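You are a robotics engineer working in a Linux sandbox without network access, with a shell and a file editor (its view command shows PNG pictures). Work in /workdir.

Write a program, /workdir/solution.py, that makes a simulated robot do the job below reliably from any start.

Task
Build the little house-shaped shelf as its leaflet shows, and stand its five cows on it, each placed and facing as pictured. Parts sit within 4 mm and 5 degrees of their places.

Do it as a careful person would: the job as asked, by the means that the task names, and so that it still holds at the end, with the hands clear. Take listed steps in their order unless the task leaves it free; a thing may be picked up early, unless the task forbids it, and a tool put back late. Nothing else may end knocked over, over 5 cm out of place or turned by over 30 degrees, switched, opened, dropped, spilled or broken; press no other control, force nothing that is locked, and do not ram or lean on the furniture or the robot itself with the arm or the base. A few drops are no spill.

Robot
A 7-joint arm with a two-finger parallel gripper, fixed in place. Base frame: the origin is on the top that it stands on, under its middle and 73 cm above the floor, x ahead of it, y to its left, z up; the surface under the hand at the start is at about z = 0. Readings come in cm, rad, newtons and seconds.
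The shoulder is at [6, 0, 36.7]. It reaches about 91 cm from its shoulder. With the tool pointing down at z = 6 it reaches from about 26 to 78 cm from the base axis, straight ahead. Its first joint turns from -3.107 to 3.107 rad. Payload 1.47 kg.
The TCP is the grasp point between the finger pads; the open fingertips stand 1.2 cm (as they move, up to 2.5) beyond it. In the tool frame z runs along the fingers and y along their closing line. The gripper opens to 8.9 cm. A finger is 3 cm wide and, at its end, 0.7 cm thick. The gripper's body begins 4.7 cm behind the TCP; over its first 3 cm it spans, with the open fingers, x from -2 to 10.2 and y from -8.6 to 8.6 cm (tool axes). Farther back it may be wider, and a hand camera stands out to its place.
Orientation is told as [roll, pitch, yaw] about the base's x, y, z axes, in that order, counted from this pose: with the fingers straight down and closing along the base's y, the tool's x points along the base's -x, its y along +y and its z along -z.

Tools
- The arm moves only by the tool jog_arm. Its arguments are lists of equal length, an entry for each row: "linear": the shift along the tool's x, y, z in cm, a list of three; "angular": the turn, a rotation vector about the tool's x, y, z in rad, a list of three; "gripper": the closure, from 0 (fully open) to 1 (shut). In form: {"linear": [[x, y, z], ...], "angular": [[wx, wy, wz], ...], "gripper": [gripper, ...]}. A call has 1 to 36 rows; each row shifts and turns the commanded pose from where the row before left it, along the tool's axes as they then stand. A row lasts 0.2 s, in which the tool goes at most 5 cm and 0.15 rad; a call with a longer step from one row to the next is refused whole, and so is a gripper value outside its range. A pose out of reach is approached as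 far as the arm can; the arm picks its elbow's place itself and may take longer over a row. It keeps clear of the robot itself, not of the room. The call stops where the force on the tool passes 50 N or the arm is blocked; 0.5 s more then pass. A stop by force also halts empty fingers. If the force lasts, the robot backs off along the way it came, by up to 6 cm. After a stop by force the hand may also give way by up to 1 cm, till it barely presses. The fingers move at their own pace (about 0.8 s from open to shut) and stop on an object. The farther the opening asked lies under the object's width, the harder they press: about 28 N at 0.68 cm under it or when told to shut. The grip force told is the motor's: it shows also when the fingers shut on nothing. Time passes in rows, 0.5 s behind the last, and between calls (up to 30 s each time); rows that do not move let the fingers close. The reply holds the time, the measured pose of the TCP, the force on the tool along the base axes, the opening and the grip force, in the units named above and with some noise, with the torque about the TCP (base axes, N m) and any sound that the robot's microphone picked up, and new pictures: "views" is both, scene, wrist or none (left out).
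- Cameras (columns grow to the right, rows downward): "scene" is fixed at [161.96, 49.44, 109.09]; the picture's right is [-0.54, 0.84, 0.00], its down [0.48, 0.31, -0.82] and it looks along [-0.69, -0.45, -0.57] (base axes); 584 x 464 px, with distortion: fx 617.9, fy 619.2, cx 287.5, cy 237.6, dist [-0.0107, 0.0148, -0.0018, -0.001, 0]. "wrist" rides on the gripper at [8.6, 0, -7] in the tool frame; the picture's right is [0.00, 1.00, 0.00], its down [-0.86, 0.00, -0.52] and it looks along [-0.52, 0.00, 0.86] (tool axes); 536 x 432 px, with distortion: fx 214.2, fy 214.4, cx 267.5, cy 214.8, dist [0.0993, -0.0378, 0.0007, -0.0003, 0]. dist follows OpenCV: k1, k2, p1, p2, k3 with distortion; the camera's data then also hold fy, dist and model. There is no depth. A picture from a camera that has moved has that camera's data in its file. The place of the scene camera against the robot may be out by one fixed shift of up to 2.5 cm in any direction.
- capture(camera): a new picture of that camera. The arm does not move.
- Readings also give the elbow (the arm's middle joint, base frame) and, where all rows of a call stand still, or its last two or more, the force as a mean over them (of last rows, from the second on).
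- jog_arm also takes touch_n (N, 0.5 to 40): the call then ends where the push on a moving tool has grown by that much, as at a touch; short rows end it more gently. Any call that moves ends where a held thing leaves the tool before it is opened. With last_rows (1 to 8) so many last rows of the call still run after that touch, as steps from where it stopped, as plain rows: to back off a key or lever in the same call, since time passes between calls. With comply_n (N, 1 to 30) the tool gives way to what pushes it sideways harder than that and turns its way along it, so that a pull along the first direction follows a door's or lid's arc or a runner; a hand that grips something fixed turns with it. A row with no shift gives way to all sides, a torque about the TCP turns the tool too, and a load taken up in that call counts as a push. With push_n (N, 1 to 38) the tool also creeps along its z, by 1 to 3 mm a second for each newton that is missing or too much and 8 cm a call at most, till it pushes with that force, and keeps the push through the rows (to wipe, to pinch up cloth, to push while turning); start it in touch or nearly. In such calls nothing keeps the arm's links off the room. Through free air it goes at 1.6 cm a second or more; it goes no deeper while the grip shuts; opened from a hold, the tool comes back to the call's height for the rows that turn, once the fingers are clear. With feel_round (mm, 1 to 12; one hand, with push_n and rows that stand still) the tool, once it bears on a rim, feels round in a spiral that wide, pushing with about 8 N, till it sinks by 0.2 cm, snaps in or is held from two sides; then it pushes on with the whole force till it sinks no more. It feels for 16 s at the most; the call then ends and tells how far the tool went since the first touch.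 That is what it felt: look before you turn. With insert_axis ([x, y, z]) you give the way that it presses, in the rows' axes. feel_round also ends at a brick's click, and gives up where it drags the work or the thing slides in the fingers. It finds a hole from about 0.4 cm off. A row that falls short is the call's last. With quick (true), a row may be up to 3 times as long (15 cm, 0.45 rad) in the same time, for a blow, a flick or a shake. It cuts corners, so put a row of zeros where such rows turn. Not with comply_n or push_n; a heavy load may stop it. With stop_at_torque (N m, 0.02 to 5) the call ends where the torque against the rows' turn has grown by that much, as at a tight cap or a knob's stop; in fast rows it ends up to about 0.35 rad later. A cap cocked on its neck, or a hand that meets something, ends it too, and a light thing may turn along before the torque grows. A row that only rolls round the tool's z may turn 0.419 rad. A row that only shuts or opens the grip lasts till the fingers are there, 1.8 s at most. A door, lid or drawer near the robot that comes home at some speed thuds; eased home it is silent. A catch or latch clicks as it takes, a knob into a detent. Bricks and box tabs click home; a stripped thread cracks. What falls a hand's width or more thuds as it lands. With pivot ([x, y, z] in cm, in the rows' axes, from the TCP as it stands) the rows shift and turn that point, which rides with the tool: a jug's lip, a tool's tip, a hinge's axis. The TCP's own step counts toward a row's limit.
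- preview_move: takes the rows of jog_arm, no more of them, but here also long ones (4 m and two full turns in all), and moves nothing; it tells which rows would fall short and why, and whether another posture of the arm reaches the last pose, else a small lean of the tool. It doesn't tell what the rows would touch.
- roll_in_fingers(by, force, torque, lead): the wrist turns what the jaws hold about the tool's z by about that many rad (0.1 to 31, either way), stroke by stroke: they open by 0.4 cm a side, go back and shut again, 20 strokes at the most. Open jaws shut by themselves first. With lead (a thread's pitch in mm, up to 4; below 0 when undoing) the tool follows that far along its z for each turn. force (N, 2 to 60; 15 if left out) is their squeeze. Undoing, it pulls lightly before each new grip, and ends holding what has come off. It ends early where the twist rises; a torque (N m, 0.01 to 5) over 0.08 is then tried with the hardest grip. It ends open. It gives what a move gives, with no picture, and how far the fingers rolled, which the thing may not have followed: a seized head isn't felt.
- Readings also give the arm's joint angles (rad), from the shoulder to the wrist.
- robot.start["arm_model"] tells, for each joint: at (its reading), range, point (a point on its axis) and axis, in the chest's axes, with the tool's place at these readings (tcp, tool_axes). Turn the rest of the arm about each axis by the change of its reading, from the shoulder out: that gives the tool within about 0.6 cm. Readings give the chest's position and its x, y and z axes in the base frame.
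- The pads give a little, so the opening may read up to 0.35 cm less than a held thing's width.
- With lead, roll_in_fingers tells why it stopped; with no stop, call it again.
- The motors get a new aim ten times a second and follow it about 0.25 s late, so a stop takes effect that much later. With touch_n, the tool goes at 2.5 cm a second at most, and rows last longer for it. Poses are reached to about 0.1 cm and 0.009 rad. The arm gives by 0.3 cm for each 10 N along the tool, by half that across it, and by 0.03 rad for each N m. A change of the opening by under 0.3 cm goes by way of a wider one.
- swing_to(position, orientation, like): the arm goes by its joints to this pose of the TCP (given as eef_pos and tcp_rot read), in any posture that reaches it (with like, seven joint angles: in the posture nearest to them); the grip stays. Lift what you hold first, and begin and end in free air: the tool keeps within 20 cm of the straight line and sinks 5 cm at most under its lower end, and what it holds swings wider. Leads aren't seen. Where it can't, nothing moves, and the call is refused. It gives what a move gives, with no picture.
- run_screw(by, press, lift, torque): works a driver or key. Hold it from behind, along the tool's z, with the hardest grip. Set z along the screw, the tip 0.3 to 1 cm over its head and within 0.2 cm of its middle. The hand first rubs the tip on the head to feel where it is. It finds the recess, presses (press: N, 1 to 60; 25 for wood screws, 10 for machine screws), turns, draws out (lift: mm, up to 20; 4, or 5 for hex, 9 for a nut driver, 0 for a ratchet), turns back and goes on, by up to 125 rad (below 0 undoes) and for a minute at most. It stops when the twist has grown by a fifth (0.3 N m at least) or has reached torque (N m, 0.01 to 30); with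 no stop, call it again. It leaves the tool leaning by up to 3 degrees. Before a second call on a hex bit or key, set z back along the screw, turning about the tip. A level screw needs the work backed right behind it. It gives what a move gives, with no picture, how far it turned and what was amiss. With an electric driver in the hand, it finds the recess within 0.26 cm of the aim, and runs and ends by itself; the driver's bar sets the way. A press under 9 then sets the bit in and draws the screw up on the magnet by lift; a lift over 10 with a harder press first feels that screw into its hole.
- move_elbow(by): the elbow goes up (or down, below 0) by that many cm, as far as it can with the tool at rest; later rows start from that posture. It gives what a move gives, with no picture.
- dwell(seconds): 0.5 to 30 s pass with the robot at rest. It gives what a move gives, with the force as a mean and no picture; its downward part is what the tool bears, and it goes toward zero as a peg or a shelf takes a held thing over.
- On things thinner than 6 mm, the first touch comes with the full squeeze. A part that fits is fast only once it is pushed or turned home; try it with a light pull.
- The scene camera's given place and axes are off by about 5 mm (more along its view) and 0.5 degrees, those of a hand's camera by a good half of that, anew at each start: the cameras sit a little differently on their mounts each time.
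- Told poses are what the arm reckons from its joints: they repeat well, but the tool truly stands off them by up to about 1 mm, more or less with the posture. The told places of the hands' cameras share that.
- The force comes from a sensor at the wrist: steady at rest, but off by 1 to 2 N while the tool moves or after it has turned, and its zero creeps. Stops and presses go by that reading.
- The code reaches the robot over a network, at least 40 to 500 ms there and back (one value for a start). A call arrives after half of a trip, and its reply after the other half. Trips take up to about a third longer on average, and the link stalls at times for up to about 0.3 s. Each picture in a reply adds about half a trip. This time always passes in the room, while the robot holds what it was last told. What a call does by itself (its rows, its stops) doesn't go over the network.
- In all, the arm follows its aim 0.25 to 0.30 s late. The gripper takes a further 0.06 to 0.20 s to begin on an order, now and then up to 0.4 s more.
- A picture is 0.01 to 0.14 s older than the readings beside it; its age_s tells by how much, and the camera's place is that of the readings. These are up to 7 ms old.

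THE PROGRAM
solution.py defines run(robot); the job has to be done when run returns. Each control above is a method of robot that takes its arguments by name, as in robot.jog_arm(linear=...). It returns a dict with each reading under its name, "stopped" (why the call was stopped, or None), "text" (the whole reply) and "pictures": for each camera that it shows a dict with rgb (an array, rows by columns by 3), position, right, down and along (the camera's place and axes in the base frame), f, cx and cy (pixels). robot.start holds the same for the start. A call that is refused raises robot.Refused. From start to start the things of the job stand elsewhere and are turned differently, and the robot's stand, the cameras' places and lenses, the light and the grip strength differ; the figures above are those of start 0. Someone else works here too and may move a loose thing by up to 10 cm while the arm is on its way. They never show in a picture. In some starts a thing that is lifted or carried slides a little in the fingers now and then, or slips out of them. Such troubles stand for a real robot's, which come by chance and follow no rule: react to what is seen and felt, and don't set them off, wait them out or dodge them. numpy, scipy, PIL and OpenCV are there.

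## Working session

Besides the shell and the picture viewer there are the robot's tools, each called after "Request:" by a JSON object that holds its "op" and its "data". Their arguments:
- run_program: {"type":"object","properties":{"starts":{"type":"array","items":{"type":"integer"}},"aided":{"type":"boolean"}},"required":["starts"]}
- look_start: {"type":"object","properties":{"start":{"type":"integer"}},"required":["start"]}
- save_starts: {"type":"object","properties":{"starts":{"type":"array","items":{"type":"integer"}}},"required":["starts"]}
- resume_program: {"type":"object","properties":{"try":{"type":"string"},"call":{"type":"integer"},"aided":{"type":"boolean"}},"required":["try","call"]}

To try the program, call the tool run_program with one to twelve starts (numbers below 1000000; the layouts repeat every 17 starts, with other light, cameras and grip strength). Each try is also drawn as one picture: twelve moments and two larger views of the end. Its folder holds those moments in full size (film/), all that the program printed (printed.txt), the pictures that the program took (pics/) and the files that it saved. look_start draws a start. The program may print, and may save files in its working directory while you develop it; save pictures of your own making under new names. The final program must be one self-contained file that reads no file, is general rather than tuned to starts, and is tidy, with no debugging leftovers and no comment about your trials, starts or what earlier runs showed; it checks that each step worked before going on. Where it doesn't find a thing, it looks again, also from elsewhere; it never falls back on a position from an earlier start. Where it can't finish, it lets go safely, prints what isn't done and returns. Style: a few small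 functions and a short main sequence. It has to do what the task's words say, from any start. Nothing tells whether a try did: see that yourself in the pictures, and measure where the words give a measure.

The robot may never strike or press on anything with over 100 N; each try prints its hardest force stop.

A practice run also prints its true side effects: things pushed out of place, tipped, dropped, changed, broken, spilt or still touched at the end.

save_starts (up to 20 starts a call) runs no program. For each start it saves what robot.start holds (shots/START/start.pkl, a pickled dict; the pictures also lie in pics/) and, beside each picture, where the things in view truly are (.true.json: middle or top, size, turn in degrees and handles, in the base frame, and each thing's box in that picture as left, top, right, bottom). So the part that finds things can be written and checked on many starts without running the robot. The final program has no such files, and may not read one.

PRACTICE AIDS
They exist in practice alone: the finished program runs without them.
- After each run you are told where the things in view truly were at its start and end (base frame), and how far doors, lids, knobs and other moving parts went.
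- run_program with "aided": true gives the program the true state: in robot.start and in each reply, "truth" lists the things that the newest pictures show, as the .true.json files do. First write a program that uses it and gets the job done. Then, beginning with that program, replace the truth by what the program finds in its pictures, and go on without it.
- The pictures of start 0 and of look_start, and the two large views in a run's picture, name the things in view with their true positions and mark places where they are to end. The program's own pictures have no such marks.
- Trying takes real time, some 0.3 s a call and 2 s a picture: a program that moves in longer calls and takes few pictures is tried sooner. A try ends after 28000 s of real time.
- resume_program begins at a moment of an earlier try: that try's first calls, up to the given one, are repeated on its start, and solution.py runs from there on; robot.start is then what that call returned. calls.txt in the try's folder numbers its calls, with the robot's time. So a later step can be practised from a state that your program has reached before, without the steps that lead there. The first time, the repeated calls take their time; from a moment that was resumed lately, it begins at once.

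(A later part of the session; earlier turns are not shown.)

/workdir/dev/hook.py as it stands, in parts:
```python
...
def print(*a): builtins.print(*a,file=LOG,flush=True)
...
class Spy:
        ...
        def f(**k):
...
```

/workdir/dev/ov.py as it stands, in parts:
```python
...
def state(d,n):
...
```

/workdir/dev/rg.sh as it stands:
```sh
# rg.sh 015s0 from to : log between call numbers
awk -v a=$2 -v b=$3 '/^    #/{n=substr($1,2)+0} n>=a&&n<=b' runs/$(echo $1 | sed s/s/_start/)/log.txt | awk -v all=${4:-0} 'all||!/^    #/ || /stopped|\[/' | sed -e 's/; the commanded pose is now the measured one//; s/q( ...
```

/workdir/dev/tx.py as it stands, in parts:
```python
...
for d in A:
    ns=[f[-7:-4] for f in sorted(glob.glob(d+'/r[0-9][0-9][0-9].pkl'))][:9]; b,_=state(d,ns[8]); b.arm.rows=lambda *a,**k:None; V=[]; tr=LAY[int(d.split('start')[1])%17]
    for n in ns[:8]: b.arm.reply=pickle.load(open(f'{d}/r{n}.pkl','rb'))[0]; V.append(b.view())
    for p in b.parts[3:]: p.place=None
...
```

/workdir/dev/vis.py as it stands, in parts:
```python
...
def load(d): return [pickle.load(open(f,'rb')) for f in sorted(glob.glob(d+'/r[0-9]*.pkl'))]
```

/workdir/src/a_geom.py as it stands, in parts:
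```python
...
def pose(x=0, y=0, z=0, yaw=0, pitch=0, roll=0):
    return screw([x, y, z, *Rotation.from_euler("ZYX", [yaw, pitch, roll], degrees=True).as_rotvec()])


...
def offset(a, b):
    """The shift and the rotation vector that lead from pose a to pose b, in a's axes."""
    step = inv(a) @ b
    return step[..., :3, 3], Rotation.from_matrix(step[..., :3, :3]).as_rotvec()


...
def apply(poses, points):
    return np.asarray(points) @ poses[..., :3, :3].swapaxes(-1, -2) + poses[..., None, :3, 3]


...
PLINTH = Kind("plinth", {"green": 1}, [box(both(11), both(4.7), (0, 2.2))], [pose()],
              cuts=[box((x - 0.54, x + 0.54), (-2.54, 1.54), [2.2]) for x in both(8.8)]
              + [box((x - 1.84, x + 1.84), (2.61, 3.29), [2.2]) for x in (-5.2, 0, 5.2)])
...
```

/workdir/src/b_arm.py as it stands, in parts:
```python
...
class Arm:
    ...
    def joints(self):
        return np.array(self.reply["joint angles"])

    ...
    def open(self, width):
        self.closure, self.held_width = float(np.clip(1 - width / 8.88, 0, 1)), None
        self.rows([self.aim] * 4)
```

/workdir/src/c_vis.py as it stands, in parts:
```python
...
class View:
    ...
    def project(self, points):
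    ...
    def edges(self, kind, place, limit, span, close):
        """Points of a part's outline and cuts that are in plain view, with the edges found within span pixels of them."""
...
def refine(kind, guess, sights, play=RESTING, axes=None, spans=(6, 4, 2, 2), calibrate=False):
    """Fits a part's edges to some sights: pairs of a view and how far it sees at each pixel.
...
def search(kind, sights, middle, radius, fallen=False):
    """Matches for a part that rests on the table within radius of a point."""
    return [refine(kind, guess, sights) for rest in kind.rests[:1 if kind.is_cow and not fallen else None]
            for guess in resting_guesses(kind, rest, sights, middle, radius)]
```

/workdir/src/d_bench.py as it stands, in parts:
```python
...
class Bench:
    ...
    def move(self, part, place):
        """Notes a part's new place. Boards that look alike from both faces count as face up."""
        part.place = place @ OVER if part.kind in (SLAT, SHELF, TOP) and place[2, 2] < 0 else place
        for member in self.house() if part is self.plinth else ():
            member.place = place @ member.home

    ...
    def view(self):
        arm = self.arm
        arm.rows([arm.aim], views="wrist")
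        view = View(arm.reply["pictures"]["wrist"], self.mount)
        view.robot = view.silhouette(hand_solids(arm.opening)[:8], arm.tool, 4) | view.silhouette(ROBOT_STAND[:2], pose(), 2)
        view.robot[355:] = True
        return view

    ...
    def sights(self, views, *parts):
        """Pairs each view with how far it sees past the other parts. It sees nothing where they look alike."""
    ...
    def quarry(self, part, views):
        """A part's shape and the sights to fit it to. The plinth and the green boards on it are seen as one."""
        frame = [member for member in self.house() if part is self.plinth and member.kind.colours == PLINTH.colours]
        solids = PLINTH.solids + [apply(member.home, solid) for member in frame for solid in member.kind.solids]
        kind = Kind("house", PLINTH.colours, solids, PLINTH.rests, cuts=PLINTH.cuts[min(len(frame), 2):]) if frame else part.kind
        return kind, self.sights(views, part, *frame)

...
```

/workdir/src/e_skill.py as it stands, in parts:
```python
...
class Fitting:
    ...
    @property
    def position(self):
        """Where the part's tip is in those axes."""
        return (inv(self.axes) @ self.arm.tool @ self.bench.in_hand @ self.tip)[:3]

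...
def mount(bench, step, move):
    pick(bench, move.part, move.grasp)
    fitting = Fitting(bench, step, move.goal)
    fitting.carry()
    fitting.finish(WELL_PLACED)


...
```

View /workdir/v/a.png

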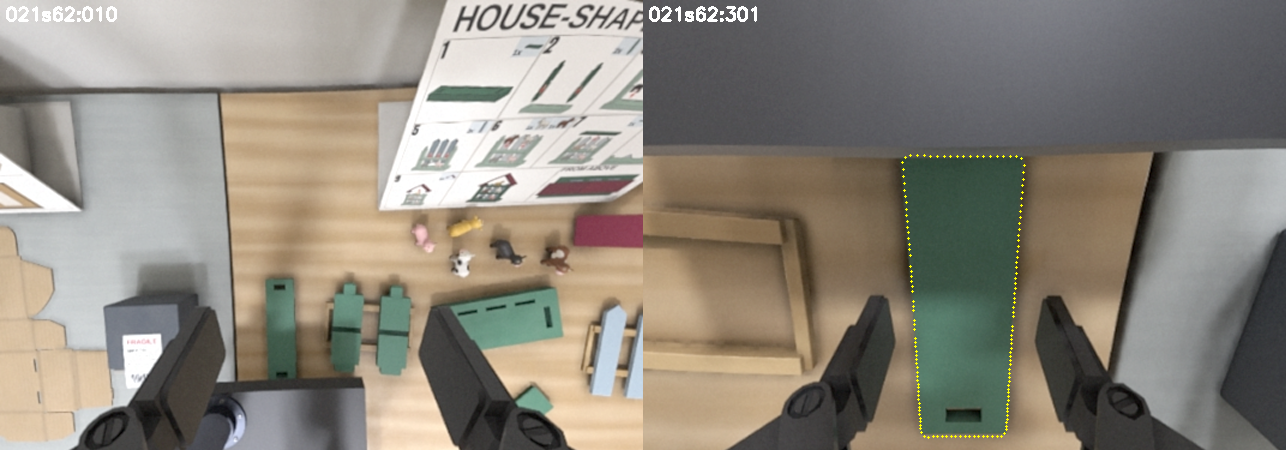

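```bash
cd /workdir && cat > dev/hj.py <<'EOF'
# jumps of the house estimate against the truth
import sys,re,pickle,numpy as np
for d in sys.argv[1:]:
    for m in re.finditer(r'house#(\d+) q(\S+) v(\S+) \((.*?)\)',open(d+'/log.txt').read()):
        j=np.array(m[4].split(),float)
        r,pl=pickle.load(open('%s/r%03d.pkl'%(d,int(m[1])),'rb'))[:2]; P=[t for t in r['truth'] if t['name']=='green plinth']
        if not P: continue
        t=(P[0]['centre']-pl[0][0][:3,3])@pl[0][0][:3,:3]
        if np.linalg.norm(j)>.19 or np.linalg.norm((t-j)[:2])>.3: print(d[5:].replace('_start','s')+':'+m[1],'q',m[2],'v',m[3],'jump',*j[:2],'true',*t[:2].round(2))
EOF
python dev/hj.py runs/019_start3* runs/019_start4[0-6] runs/020_* runs/021_start5* runs/021_start6[147] runs/021_start[78]* | sed 's/\([ (-]\)0\./\1./g'; rm -f v/a.png; python dev/ov.py v/a.png 021s82:617
```

```text
019s38:453 q .51 v .22 jump .28 .03 true .01 -.02
019s38:467 q .79 v .76 jump -.26 -.05 true -.27 -.05
020s54:42 q .96 v 1.00 jump .32 .11 true .04 -.0
020s54:65 q .99 v .33 jump -.61 .26 true -.28 -.12
020s54:194 q .62 v 1.00 jump .62 -.26 true .25 -.25
020s54:211 q .97 v .37 jump -.37 .15 true -.38 .0
020s54:232 q .53 v .83 jump .52 .12 true .26 -.15
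020s54:266 q .00 v .10 jump .0 -.0 true -.26 -.27
020s54:268 q .99 v .19 jump -.25 -.45 true -.26 -.27
020s54:288 q .55 v .79 jump .27 .66 true -.02 .13
020s54:301 q .97 v .33 jump -.25 -.44 true -.29 -.53
020s54:318 q .49 v .79 jump .04 .2 true -.04 -.09
020s54:340 q .75 v .92 jump .16 -.17 true -.07 -.29
020s54:415 q .90 v .37 jump -.34 -.12 true -.25 -.12
020s54:436 q .64 v .79 jump .21 .03 true .08 .0
020s54:496 q .97 v .19 jump -.17 -.09 true -.28 -.1
020s54:538 q .85 v .46 jump -.38 -.06 true -.13 .09
020s54:638 q .47 v .94 jump .21 .07 true .13 .19
020s54:653 q .57 v .83 jump .2 .06 true -.09 .12
020s54:696 q .56 v .39 jump -.52 -.21 true -.29 .06
020s54:715 q .77 v .86 jump .39 .01 true .2 .16
020s54:730 q .59 v .84 jump .1 .08 true -.19 .16
020s54:820 q .69 v .18 jump .09 -.13 true -.31 .01
020s54:823 q .74 v .29 jump -.11 -.05 true -.4 .14
020s54:839 q .85 v .85 jump .02 .27 true -.22 .19
020s54:960 q .55 v .87 jump .09 -.11 true -.26 -.13
020s54:1021 q .57 v .87 jump -.0 .0 true -.36 -.02
020s54:1078 q .53 v .84 jump .01 .02 true -.35 -.02
020s54:1143 q .02 v .12 jump .0 -.0 true -.36 -.04
020s54:1146 q .49 v .39 jump -.31 -.69 true -.36 -.04
020s54:1150 q .19 v .47 jump .0 .0 true -.02 .65
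020s54:1153 q .00 v .02 jump .0 .0 true -.02 .65
020s54:1155 q .49 v .36 jump -.01 .01 true -.02 .65
020s54:1159 q .18 v .48 jump .0 .0 true -.0 .64
020s54:1162 q .00 v .02 jump .0 .0 true -.0 .64
020s54:1164 q .47 v .35 jump -.02 .03 true -.0 .64
020s54:1168 q .20 v .49 jump .0 -.0 true .01 .61
020s54:1175 q .16 v .45 jump .0 -.0 true .01 .61
020s54:1178 q .00 v .00 jump .0 -.0 true .01 .61
020s54:1180 q .47 v .36 jump .0 -.0 true .01 .61
020s54:1182 q .00 v .05 jump .0 -.0 true .01 .61
020s54:1185 q .45 v .37 jump -.01 -.02 true .01 .61
020s54:1189 q .19 v .49 jump .0 .0 true .02 .63
020s54:1192 q .00 v .02 jump .0 .0 true .02 .63
020s54:1194 q .47 v .36 jump .01 -.02 true .02 .63
020s54:1198 q .22 v .48 jump .0 .0 true .01 .65
020s54:1204 q .15 v .45 jump .0 .0 true .01 .65
020s54:1207 q .00 v .00 jump .0 .0 true .01 .65
020s54:1209 q .50 v .36 jump .04 -.01 true .01 .65
020s54:1213 q .20 v .49 jump .0 .0 true -.02 .67
020s54:1216 q .00 v .02 jump .0 .0 true -.02 .67
020s54:1218 q .51 v .37 jump -.05 .0 true -.02 .67
020s54:1222 q .20 v .49 jump .0 .0 true .02 .66
020s54:1225 q .00 v .02 jump .0 .0 true .02 .66
020s54:1227 q .46 v .37 jump -.01 .06 true .02 .66
020s54:1231 q .41 v .49 jump -.12 .39 true .03 .6
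020s54:1247 q .64 v .82 jump .35 .12 true .15 .22
020s54:1251 q .59 v .84 jump .16 .08 true -.2 .09
020s54:1285 q .58 v .85 jump -.0 .01 true -.35 .01
020s54:1303 q .97 v .21 jump -.18 -.08 true -.35 -.0
020s54:1364 q .97 v .23 jump -.24 -.0 true -.34 -.01
020s54:1383 q .55 v .77 jump .2 -.14 true -.1 -.01
020s54:1387 q .67 v .78 jump .06 .14 true -.3 .13
020s54:1404 q .96 v .41 jump -.2 -.24 true -.36 -.01
020s54:1450 q .69 v .77 jump .22 .19 true -.11 .16
020s54:1515 q .98 v .34 jump -.18 -.21 true -.36 -.03
020s54:1531 q .47 v .78 jump .12 -.04 true -.18 .18
020s54:1535 q .77 v .73 jump .08 .24 true -.29 .23
020s54:1552 q .82 v .28 jump -.27 -.35 true -.37 -.02
020s54:1563 q .00 v .00 jump .0 .0 true -.13 .33
020s54:1566 q .00 v .00 jump .0 .0 true -.13 .33
020s54:1572 q .00 v .00 jump .0 .0 true -.13 .33
020s54:1581 q .55 v .68 jump .1 .06 true -.13 .33
020s54:1585 q .53 v .67 jump .11 .15 true -.23 .27
020s55:861 q .52 v .19 jump -.0 -.48 true -.03 .08
020s55:864 q .00 v .00 jump .0 -.0 true -.03 .56
020s55:868 q .06 v .21 jump .0 -.0 true -.03 .56
020s55:873 q .06 v .22 jump .0 -.0 true -.03 .56
020s55:876 q .49 v .17 jump -.01 -.0 true -.03 .56
020s55:878 q .00 v .00 jump .0 .0 true -.02 .56
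020s55:882 q .45 v .23 jump .07 .46 true -.02 .56
020s56:74 q .99 v .83 jump .22 .08 true .21 .09
020s56:273 q .82 v .93 jump -.02 .21 true -.0 .18
021s53:223 q .50 v .21 jump .16 -.02 true -.24 .05
021s53:227 q .98 v .20 jump -.22 .04 true -.4 .07
021s59:253 q .93 v .92 jump .02 .19 true .03 .11
021s59:332 q .89 v .19 jump -.04 -.26 true -.02 -.07
021s64:362 q .07 v .22 jump .0 .0 true .05 .31
021s64:364 q .99 v .24 jump .02 .36 true .05 .31
021s64:484 q .94 v .11 jump .17 -.1 true .06 -.04
021s64:524 q .87 v .84 jump -.19 .17 true -.11 .14
021s64:808 q .93 v .21 jump .08 -.23 true .09 -.16
021s64:831 q .95 v .66 jump -.05 .28 true .0 .06
021s75:425 q .97 v .90 jump .11 .17 true -.03 .09
021s75:442 q .93 v .29 jump -.16 -.3 true -.14 -.09
021s75:464 q .81 v .94 jump .13 .15 true .0 .08
021s82:617 q .59 v .22 jump .34 -.04 true -.01 -.04
021s82:636 q .92 v .76 jump -.36 .01 true -.35 -.0
021s83:467 q .93 v .48 jump .01 -.19 true .0 -.08
```

View /workdir/v/a.png

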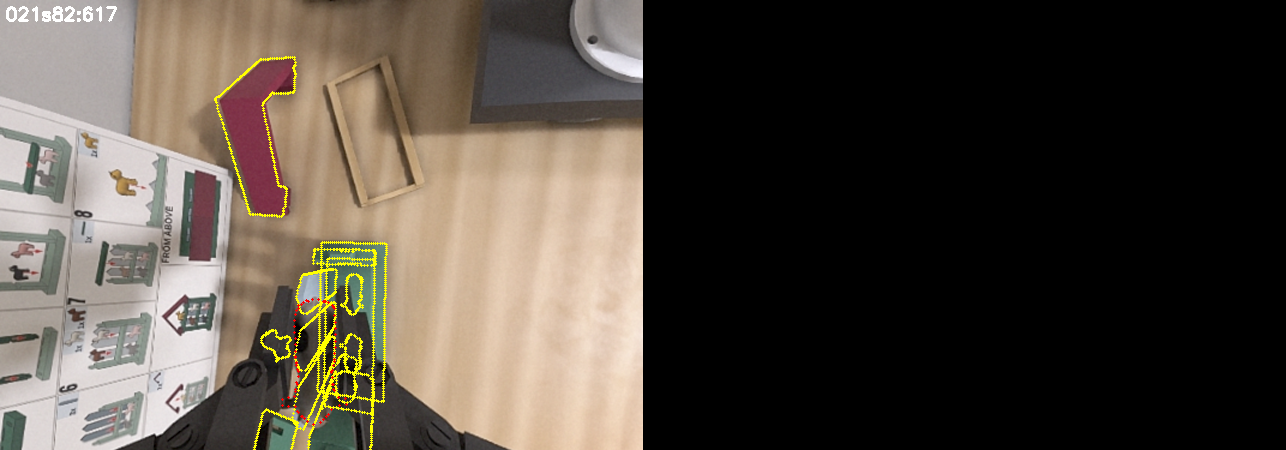

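```bash
cd /workdir && cat > dev/tk.py <<'EOF'
# calibration quality on the survey pictures
import sys,time; A=sys.argv[1:]; __name__='x'
exec(open('dev/ov.py').read()); f2=lambda v,n=2:' '.join(('%.*f'%(n,x)).replace('0.','.') for x in v)
for d in A:
    ns=[f[-7:-4] for f in sorted(glob.glob(d+'/r[0-9][0-9][0-9].pkl'))][:9]; b,_=state(d,ns[8]); b.arm.rows=lambda *a,**k:None; V=[]; m0=b.mount.copy(); P=b.plinth
    for n in ns[:8]: b.arm.reply=pickle.load(open(f'{d}/r{n}.pkl','rb'))[0]; V.append(b.view())
    t=[t for t in b.arm.reply['truth'] if t['name']=='green plinth'][0]['centre']
    for p in b.parts[2:]: p.place=None
    S=b.sights(V,P); q=[refine(PLINTH,P.place,[s],[.0001]*6,spans=(2,)).quality for s in S[4:]]
    m=refine(PLINTH,P.place,S,calibrate=True); dm=b.mount-m0
    if norm(dm[:3])>.04 or min(q)<.8 or len(A)<4: print(d[5:].replace('_start','s'),'mount',f2(m0[:3]),f2(np.degrees(m0[3:]),1),'q',f2(q,1),'err',f2((P.place[:3,3]-t)[:2]),'| again',f2(dm[:3]),f2(np.degrees(dm[3:]),1),f2([m.quality]),'err',f2((m.place[:3,3]-t)[:2]),flush=True)
EOF
python dev/tk.py runs/019_* runs/020_* runs/021_*
```

```text
019s37 mount -.04 .20 .40 .1 .3 -.1 q 1.0 .7 1.0 1.0 err .05 -.11 | again -.00 -.00 .01 .0 .0 .0 .87 err .05 -.11
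019s38 mount .10 -.16 .05 -.0 .3 .1 q 1.0 .6 1.0 1.0 err .01 .02 | again -.00 .00 -.00 .0 .0 -.0 .86 err .01 .02
019s39 mount -.02 .01 -.43 -.2 -.2 -.1 q 1.0 1.0 1.0 1.0 err .04 -.01 | again -.00 .02 -.05 .0 .0 -.0 .91 err .04 -.01
019s42 mount -.04 -.10 .19 -.1 -.1 -.2 q 1.0 .8 1.0 1.0 err -.11 -.09 | again .00 .00 -.00 .0 -.0 -.0 .93 err -.11 -.09
019s44 mount -.28 -.06 .42 -.2 -.1 -.3 q 1.0 .8 1.0 1.0 err -.03 -.09 | again -.00 -.00 .01 -.0 .0 -.0 .89 err -.03 -.09
019s46 mount .15 -.12 -.09 -.1 -.3 .1 q 1.0 .8 1.0 1.0 err .05 .05 | again .00 -.01 .02 -.0 -.0 .0 .87 err .05 .04
020s53 mount .14 .35 .33 -.1 .1 -.1 q 1.0 1.0 1.0 .9 err -.16 .03 | again -.00 .02 -.04 .0 .0 -.0 .93 err -.15 .03
020s54 mount .02 .14 .01 .2 .0 -.1 q 1.0 .7 .5 1.0 err .04 -.00 | again -.01 .02 -.05 .0 -.0 -.0 .86 err .04 .00
020s55 mount -.02 .05 .16 -.2 .2 -.1 q 1.0 .6 1.0 1.0 err -.06 .05 | again -.01 .02 -.03 .0 .0 -.0 .87 err -.06 .05
020s56 mount .08 .07 -.23 -.3 .1 .0 q 1.0 1.0 1.0 1.0 err .05 .08 | again -.00 .02 -.04 .0 .0 .0 .91 err .05 .08
020s57 mount -.13 .34 .08 .3 .1 .1 q 1.0 .6 1.0 1.0 err -.07 .08 | again .00 -.00 -.00 -.0 -.0 -.0 .91 err -.07 .08
020s58 mount -.08 -.08 .02 .2 .1 .1 q 1.0 .8 1.0 1.0 err .04 .03 | again -.00 -.00 .02 .0 .0 .0 .90 err .04 .03
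020s66 mount -.08 .16 .22 .2 .2 -.0 q 1.0 .8 1.0 1.0 err .01 -.01 | again -.00 -.00 .01 -.0 .0 .0 .90 err .01 -.01
021s53 mount .12 .31 .32 -.1 .1 -.1 q 1.0 1.0 1.0 .9 err -.17 .04 | again -.00 .02 -.04 .0 .0 .0 .90 err -.16 .04
021s55 mount .00 .04 .18 -.2 .1 -.1 q 1.0 .7 1.0 1.0 err -.06 .06 | again -.00 .01 -.03 .0 .0 -.0 .87 err -.06 .06
021s57 mount -.15 .33 .08 .3 .1 .2 q 1.0 .6 1.0 1.0 err -.08 .08 | again -.00 -.00 -.00 -.0 .0 -.0 .90 err -.08 .08
021s59 mount -.30 .35 .09 -.0 .2 -.0 q 1.0 .6 1.0 1.0 err -.02 -.06 | again -.00 .01 -.02 .0 .0 .0 .89 err -.02 -.06
021s61 mount .19 -.07 -.12 -.1 .1 .0 q 1.0 .6 1.0 1.0 err -.16 .02 | again -.00 .01 -.02 .0 -.0 -.0 .88 err -.16 .02
021s62 mount -.05 -.03 -.18 -.1 .1 -.0 q .6 1.0 1.0 1.0 err -.13 -.04 | again .00 .01 -.02 .0 -.0 -.0 .89 err -.13 -.04
021s67 mount -.04 .02 -.63 -.4 -.1 -.0 q 1.0 .7 1.0 1.0 err -.02 .07 | again -.00 .00 -.00 .0 .0 -.0 .87 err -.02 .07
021s83 mount -.22 -.00 -.37 .0 .0 -.2 q 1.0 .6 1.0 1.0 err .05 .02 | again -.00 .01 -.03 .0 .0 -.0 .88 err .05 .02
```

```bash
cd /workdir && cat > dev/t1.py <<'EOF'
import sys; A=sys.argv[1:]; __name__='x'
exec(open('dev/ov.py').read()); np.set_printoptions(suppress=True,precision=2); ims=[]
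for a in A:
    d,n=a.split(':'); b,r=state('runs/'+d.replace('s','_start'),n); b.arm.rows=lambda *a,**k:None; v=b.view(); P=b.plinth
    t=[t for t in r['truth'] if t['name']=='green plinth'][0]; print(a,P.place[2],t['centre'],t['yaw'],np.degrees(np.arctan2(P.place[1,0],P.place[0,0])).round(1),r['pictures']['wrist'].get('age_s'))
    pl=P.place.copy(); pl[:2,3]=t['centre'][:2]; b.move(P,pl); k,S=b.quarry(P,[v]); e=v.edges(k,pl,S[0][1],4,False)
    px=v.project(apply(pl,e.points)); c=px.mean(0); Z=2.4; M=np.float32([[Z,0,320-Z*c[0]],[0,Z,260-Z*c[1]]])
    im=cv2.warpAffine(r['pictures']['wrist']['rgb'][...,::-1].copy(),M,(640,520),flags=cv2.INTER_CUBIC)
    for u in px: cv2.circle(im,tuple(np.int32(np.round(M@[*u,1]))),1,(0,255,255),-1)
    ims.append(im)
cv2.imwrite('v/a.png',np.hstack(ims))
EOF
rm -f v/a.png; python dev/t1.py 020s54:194 020s54:1021; sh dev/rg.sh 020s54 189 194 1 | grep '^#'
```

```text
020s54:194 [-0.01 -0.    1.    0.11] [44.7, -27.3, 1.1] -177.0 -176.8 0.041
020s54:1021 [ 0.   -0.01  1.    0.19] [44.7, -27.4, 1.1] -177.0 -177.8 0.017
#189 swi 0  t308 (62.60 -18.21 14.86) F(-.1 .3 -.3) w 6.12 .0   
#190 swi 0  t310 (55.73 -18.39 19.96) F(-.6 .2 -.3) w 6.12 .1   
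#191 swi 0  t312 (47.91 -17.65 23.85) F(-.5 .2 -.0) w 6.12 .0   
#192 jog 1 V t313 (47.91 -17.65 23.85) F(-.6 .3 -.0) w 6.12 .1   
#193 swi 0  t315 (41.92 -20.60 25.46) F(-.2 -.2 -.1) w 6.12 .0   
#194 jog 1 V t316 (41.95 -20.60 25.46) F(-.2 .0 -.2) w 6.12 .1   
```

View /workdir/v/a.png

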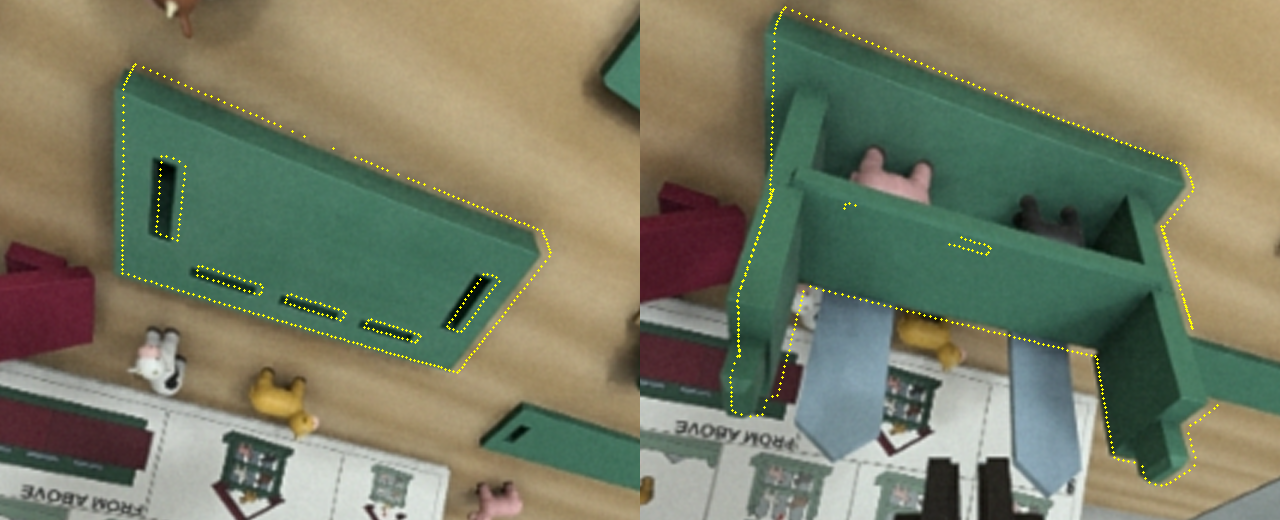

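```bash
cd /workdir && cat > dev/t2.py <<'EOF'
import sys; A=sys.argv[1:]; __name__='x'
exec(open('dev/ov.py').read()); np.set_printoptions(suppress=True,precision=2,linewidth=200)
from collections import Counter
C=Counter()
for d in glob.glob('runs/02[01]_*'):
    p=pickle.load(open(sorted(glob.glob(d+'/r*.pkl'))[0],'rb'))[0]['pictures']['wrist']; C[p['model'],p['dist'][4]]+=1
    if d.endswith('54'): print({k:v for k,v in p.items() if k in('f','fy','cx','cy','dist')},p['rgb'].shape)
print(C)
d='runs/020_start54'
for f in sorted(glob.glob(d+'/r[01][0-9][0-9].pkl')):
    n=int(f[-7:-4])
    if 60<n<185: continue
    b,r=state(d,n); b.arm.rows=lambda *a,**k:None; b.mount[:]=state(d,194)[0].mount; v=b.view(); P=b.plinth
    t=[t for t in r['truth'] if t['name']=='green plinth']
    if not t: continue
    pl=pose(*t[0]['centre'][:2],0,-177); P.place=pl; m=refine(PLINTH,pl,b.sights([v],P),(1,1,1,.001,.001,.1))
    if m.in_view>.6: print(n,'q%.2f'%m.quality,(m.place-pl)[:3,3],'px',v.project([pl[:3,3]])[0].round(),'cam in tool',(inv(b.arm.tool)@v.told)[:3,3],b.arm.joints.round(1),r['pictures']['wrist']['age_s'])
EOF
python dev/t2.py
```

```text
{'f': 214.2, 'cx': 267.5, 'cy': 214.8, 'fy': 214.4, 'dist': array([ 0.1 , -0.04,  0.  , -0.  ,  0.  ])} (432, 536, 3)
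Counter({('radial', np.float64(0.0)): 24})
5 q0.51 [0.17 0.07 0.01] px [138. 240.] cam in tool [ 8.67 -0.05 -7.08] [-1.3 -0.5 -0.   2.5 -0.   0.8  0. ] 0.019
7 q0.99 [ 0.12  0.01 -0.11] px [233. 196.] cam in tool [ 8.7  -0.04 -7.05] [-0.8 -0.5 -0.   2.5 -0.   0.8  0. ] 0.037
9 q0.96 [ 0.01 -0.04 -0.01] px [335. 205.] cam in tool [ 8.71  0.   -7.04] [-0.3 -0.5 -0.   2.5 -0.   0.8  0. ] 0.045
11 q0.96 [ 0.04 -0.22 -0.08] px [421. 266.] cam in tool [ 8.74  0.01 -7.01] [ 0.2 -0.5  0.   2.5  0.   0.8 -0. ] 0.02
15 q0.99 [-0.05 -0.03  0.03] px [270. 169.] cam in tool [ 8.67 -0.05 -7.08] [-0.1  0.5 -0.1  1.9 -0.6  1.1  2.4] 0.028
18 q0.68 [0.05 0.1  0.06] px [268. 183.] cam in tool [ 8.65 -0.03 -7.08] [-0.6  0.3 -0.   2.2  0.   0.6  0.2] 0.029
22 q1.00 [ 0.13 -0.03  0.21] px [265. 183.] cam in tool [ 8.68  0.02 -7.05] [-1.   0.3  0.1  2.4  1.   0.6 -2.2] 0.028
24 q0.98 [ 0.   -0.02  0.12] px [265. 166.] cam in tool [ 8.6  0.1 -7.1] [-0.7  0.3  0.   2.1  0.1  0.8 -2.5] 0.04
40 q0.98 [-0.29 -0.05  0.01] px [267. 112.] cam in tool [ 8.58  0.07 -7.07] [-0.1  0.1 -0.1  2.2 -0.7  1.  -1. ] 0.014
42 q1.00 [-0.27 -0.3  -0.03] px [267. 122.] cam in tool [ 8.57  0.07 -7.06] [-0.5 -0.3  0.   2.6 -0.6  0.5 -1.9] 0.015
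49 q0.98 [-0.07  0.01 -0.09] px [444. 147.] cam in tool [ 8.64 -0.02 -7.05] [-0.2  0.2  0.   2.2  0.   0.8 -0. ] 0.041
192 q0.98 [-0.35 -0.01  0.02] px [264. 110.] cam in tool [ 8.61  0.03 -7.07] [-0.1  0.1 -0.   2.2 -0.7  1.  -1. ] 0.019
194 q1.00 [-0.37 -0.32 -0.02] px [266. 119.] cam in tool [ 8.58  0.03 -7.04] [-0.4 -0.2 -0.   2.6 -0.6  0.5 -1.9] 0.041
```

```bash
cd /workdir && cat > dev/t2.py <<'EOF'
import sys; A=sys.argv[1:]; __name__='x'
exec(open('dev/ov.py').read()); f2=lambda v,n=2:' '.join(('%.*f'%(n,x)).replace('0.','.') for x in v)
print({tuple(pickle.load(open(sorted(glob.glob(d+'/r*.pkl'))[0],'rb'))[0]['pictures']['wrist'][k] for k in('f','cx','cy')) for d in glob.glob('runs/02[01]_*')})
import re
for d in A:
    log=open(d+'/log.txt').read(); n=int(re.search(r'(verify|stock|find)#(\d+) side  \d',log)[2]); al=[int(f[-7:-4]) for f in sorted(glob.glob(d+'/r[0-9][0-9][0-9].pkl'))]; o=[]
    for k in al[al.index(n)-1:al.index(n)+1]:
        b,r=state(d,k); b.arm.rows=lambda *a,**k:None; v=b.view(); P=b.plinth; t=[t for t in r['truth'] if t['name']=='green plinth'][0]
        pl=P.place.copy(); pl[:2,3]=t['centre'][:2]; m=refine(PLINTH,pl,b.sights([v],P),(1,1,1,.001,.001,.1)); o.append('q%s (%s)'%(f2([m.quality],1),f2(offset(pl,m.place)[0])))
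    print(d[5:].replace('_start','s'),*o,'z',f2([P.place[2,3]]),'mount',f2(b.mount[:3]),f2(np.degrees(b.mount[3:]),1))
EOF
python dev/t2.py runs/020_* runs/021_start[678]*
```

```text
{(214.2, 267.5, 214.8)}
020s51 q1.0 (.08 -.03 -.02) q1.0 (.11 .06 -.03) z .05 mount .18 .17 -.08 -.1 .3 -.2
020s52 q.9 (-.07 .03 -.06) q1.0 (-.05 .09 -.10) z .08 mount .14 .09 -.19 -.2 -.4 .4
020s53 q1.0 (.22 -.06 -.08) q1.0 (.26 .04 -.10) z .11 mount .14 .35 .33 -.1 .1 -.1
020s54 q1.0 (.09 -.11 .04) q1.0 (.29 .27 .02) z .08 mount .02 .14 .01 .2 .0 -.1
020s55 q1.0 (.07 -.08 -.08) q1.0 (.12 .01 -.11) z .06 mount -.02 .05 .16 -.2 .2 -.1
020s56 q1.0 (.01 -.07 .00) q1.0 (.02 .05 -.02) z .01 mount .08 .07 -.23 -.3 .1 .0
020s57 q1.0 (.08 -.10 .01) q1.0 (.10 -.00 -.09) z .03 mount -.13 .34 .08 .3 .1 .1
020s58 q1.0 (.02 -.03 .03) q1.0 (.09 .05 -.03) z -.03 mount -.08 -.08 .02 .2 .1 .1
020s60 q1.0 (-.00 -.06 -.04) q1.0 (.02 .02 -.07) z .01 mount -.15 -.11 -.29 .1 -.1 -.0
020s63 q1.0 (.09 .09 .01) q1.0 (.11 .14 -.02) z .05 mount -.20 .12 -.04 .2 .0 -.1
020s65 q1.0 (.02 -.06 -.05) q1.0 (.01 .03 -.09) z .02 mount .22 -.19 .47 .0 .2 -.1
020s66 q1.0 (.02 .00 -.05) q1.0 (.02 .07 -.08) z .02 mount -.08 .16 .22 .2 .2 -.0
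021s61 q.9 (.16 .01 .02) q1.0 (.18 .02 -.06) z .02 mount .19 -.07 -.12 -.1 .1 .0
021s62 q1.0 (-.09 -.03 -.05) q1.0 (-.07 .06 -.06) z .01 mount -.05 -.03 -.18 -.1 .1 -.0
021s64 q.9 (.02 .06 -.02) q1.0 (-.09 .12 -.06) z -.09 mount .21 -.05 .16 -.2 .1 -.2
021s67 q1.0 (.00 -.02 -.04) q1.0 (-.01 .04 -.07) z -.03 mount -.04 .02 -.63 -.4 -.1 -.0
021s75 q1.0 (.10 .13 .10) q1.0 (.14 .18 .04) z .01 mount .14 -.12 -.24 -.0 .2 -.5
021s77 q1.0 (.06 -.08 -.01) q1.0 (.10 -.03 -.09) z .06 mount .01 .05 .75 .0 .3 -.0
021s82 q1.0 (-.00 .06 -.08) q1.0 (-.00 .16 -.09) z -.02 mount .28 -.15 -.56 -.3 .3 .2
021s83 q1.0 (.03 .00 -.07) q1.0 (-.00 .12 -.08) z -.06 mount -.22 -.00 -.37 .0 .0 -.2
```

```bash
cd /workdir && cat > dev/t2.py <<'EOF'
import sys; A=sys.argv[1:]; __name__='x'
exec(open('dev/ov.py').read()); f2=lambda v,n=2:' '.join(('%.*f'%(n,x)).replace('0.','.') for x in v)
b,r=state('runs/020_start54',194); p=r['pictures']['wrist']; print([list(map(float,p[k])) for k in('position','right')],r['eef_pos'],r['tcp_rot'])
for d in A:
    R=[]
    for f in sorted(glob.glob(d+'/r[0-3][0-9][0-9].pkl')):
        r=pickle.load(open(f,'rb'))[0]; p=r['pictures']['wrist']; b.arm.reply=r; T=np.eye(4); T[:3]=np.transpose([p[k] for k in("right","down","along","position")]); M=inv(b.arm.tool)@T
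        if not R: M0=M
        R.append([int(f[-7:-4]),*M[:3,3],*np.degrees(offset(M0,M)[1])])
    R=np.array(R); print(d[5:],'sd',f2(R[:,1:].std(0),3))
    if d.endswith('54'):
        for x in R:
            if x[0] in(5,11,15,18,22,24,40,42,192,194): print(f2(x))
EOF
python dev/t2.py runs/020_start5[1-5]
```

```text
[[37.76, -10.7, 28.22], [0.9194, 0.3934, -0.0002]] [41.95, -20.6, 25.46] [-0.002, -0.436, -1.166]
020_start51 sd .051 .032 .024 .049 .049 .044
020_start52 sd .053 .037 .023 .061 .060 .060
020_start53 sd .036 .027 .022 .045 .048 .035
020_start54 sd .067 .043 .032 .062 .057 .039
5.00 8.67 -.05 -7.08 -.00 -.00 .00
11.00 8.74 .01 -7.01 -.08 .12 -.02
15.00 8.67 -.05 -7.08 -.08 .04 .04
18.00 8.65 -.03 -7.08 -.06 .03 -.02
22.00 8.68 .02 -7.05 .01 .12 .03
24.00 8.60 .10 -7.10 -.03 .08 .03
4.00 8.58 .07 -7.07 -.07 .15 .10
42.00 8.57 .07 -7.06 -.08 .08 .11
192.00 8.61 .03 -7.07 -.06 .20 .08
194.00 8.58 .03 -7.04 -.09 .15 .11
020_start55 sd .039 .031 .025 .113 .085 .066
```

```bash
cd /workdir && cat > dev/t2.py <<'EOF'
import sys; A=sys.argv[1:]; __name__='x'
exec(open('dev/ov.py').read()); f2=lambda v,n=2:' '.join(('%.*f'%(n,x)).replace('0.','.') for x in v); ims=[]
for a in A:
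    d,n=a.split(':'); b,r=state('runs/'+d.replace('s','_start'),n); b.arm.rows=lambda *a,**k:None; v=b.view(); P=b.plinth; k,S=b.quarry(P,[v])
    t=[t for t in r['truth'] if t['name']=='green plinth'][0]['centre']; yaw=np.degrees(np.arctan2(P.place[1,0],P.place[0,0])); pl=pose(*t[:2],0,yaw)
    sh=lambda m:'q%s(%s)'%(f2([m.quality]),f2(offset(pl,m.place)[0][:2]))
    PL=(0.1, 0.1, 0.001, 0.001, 0.001, 0.01); m=refine(k,pl,S,PL,spans=(4,2,2))
    print(a,'z',f2(P.place[2,[0,1,3]],3),'first',sh(refine(k,P.place,S,PL,spans=(4,2,2))),'from truth',sh(m),'multi',*[sh(m) for m in sorted((refine(k,P.place@pose(x,y),S) for x,y in product((-0.7, 0, 0.7), (-0.7, 0, 0.7, 1.4))),key=merit)[::-1][:3]])
    e=v.edges(k,m.place,S[0][1],2,True); px=v.project(apply(m.place,e.points)); c=px.mean(0); Z=2.2; M=np.float32([[Z,0,160-Z*c[0]],[0,Z,200-Z*c[1]]])
    im=cv2.warpAffine(r['pictures']['wrist']['rgb'][...,::-1].copy(),M,(320,400),flags=cv2.INTER_CUBIC)
    for u,ok in zip(px,norm(px-e.found,axis=1)<1.3): cv2.circle(im,tuple(np.int32(np.round(M@[*u,1]))),1,(0,255*int(ok),255),-1)
    ims.append(im)
cv2.imwrite('v/a.png',np.hstack(ims))
EOF
rm -f v/a.png; python dev/t2.py 020s54:1146 020s55:861 021s82:617 019s38:453 021s53:223
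```

```text
020s54:1146 z .003 -.006 .185 first q.26(.08 .05) from truth q.36(-.06 -.06) multi q.50(.06 -.66) q.48(.03 -.65) q.31(.79 -.59)
020s55:861 z -.000 .001 .064 first q.36(.03 -.08) from truth q.34(.03 -.07) multi q.52(.03 -.56) q.51(.03 -.56) q.48(.03 -.56)
021s82:617 z -.001 -.001 .011 first q.43(-.00 -.00) from truth q.52(-.01 -.01) multi q.62(.35 .00) q.52(-.02 -.01) q.50(-.02 -.01)
019s38:453 z .001 .003 .001 first q.27(.06 .03) from truth q.26(.07 .03) multi q.57(.27 .05) q.50(.28 .02) q.50(.29 .02)
021s53:223 z -.001 -.004 .114 first q.45(.40 -.07) from truth q.32(.19 -.01) multi q.02(-.17 -.08) q.04(1.16 -.07) q.57(.00 .81)
```

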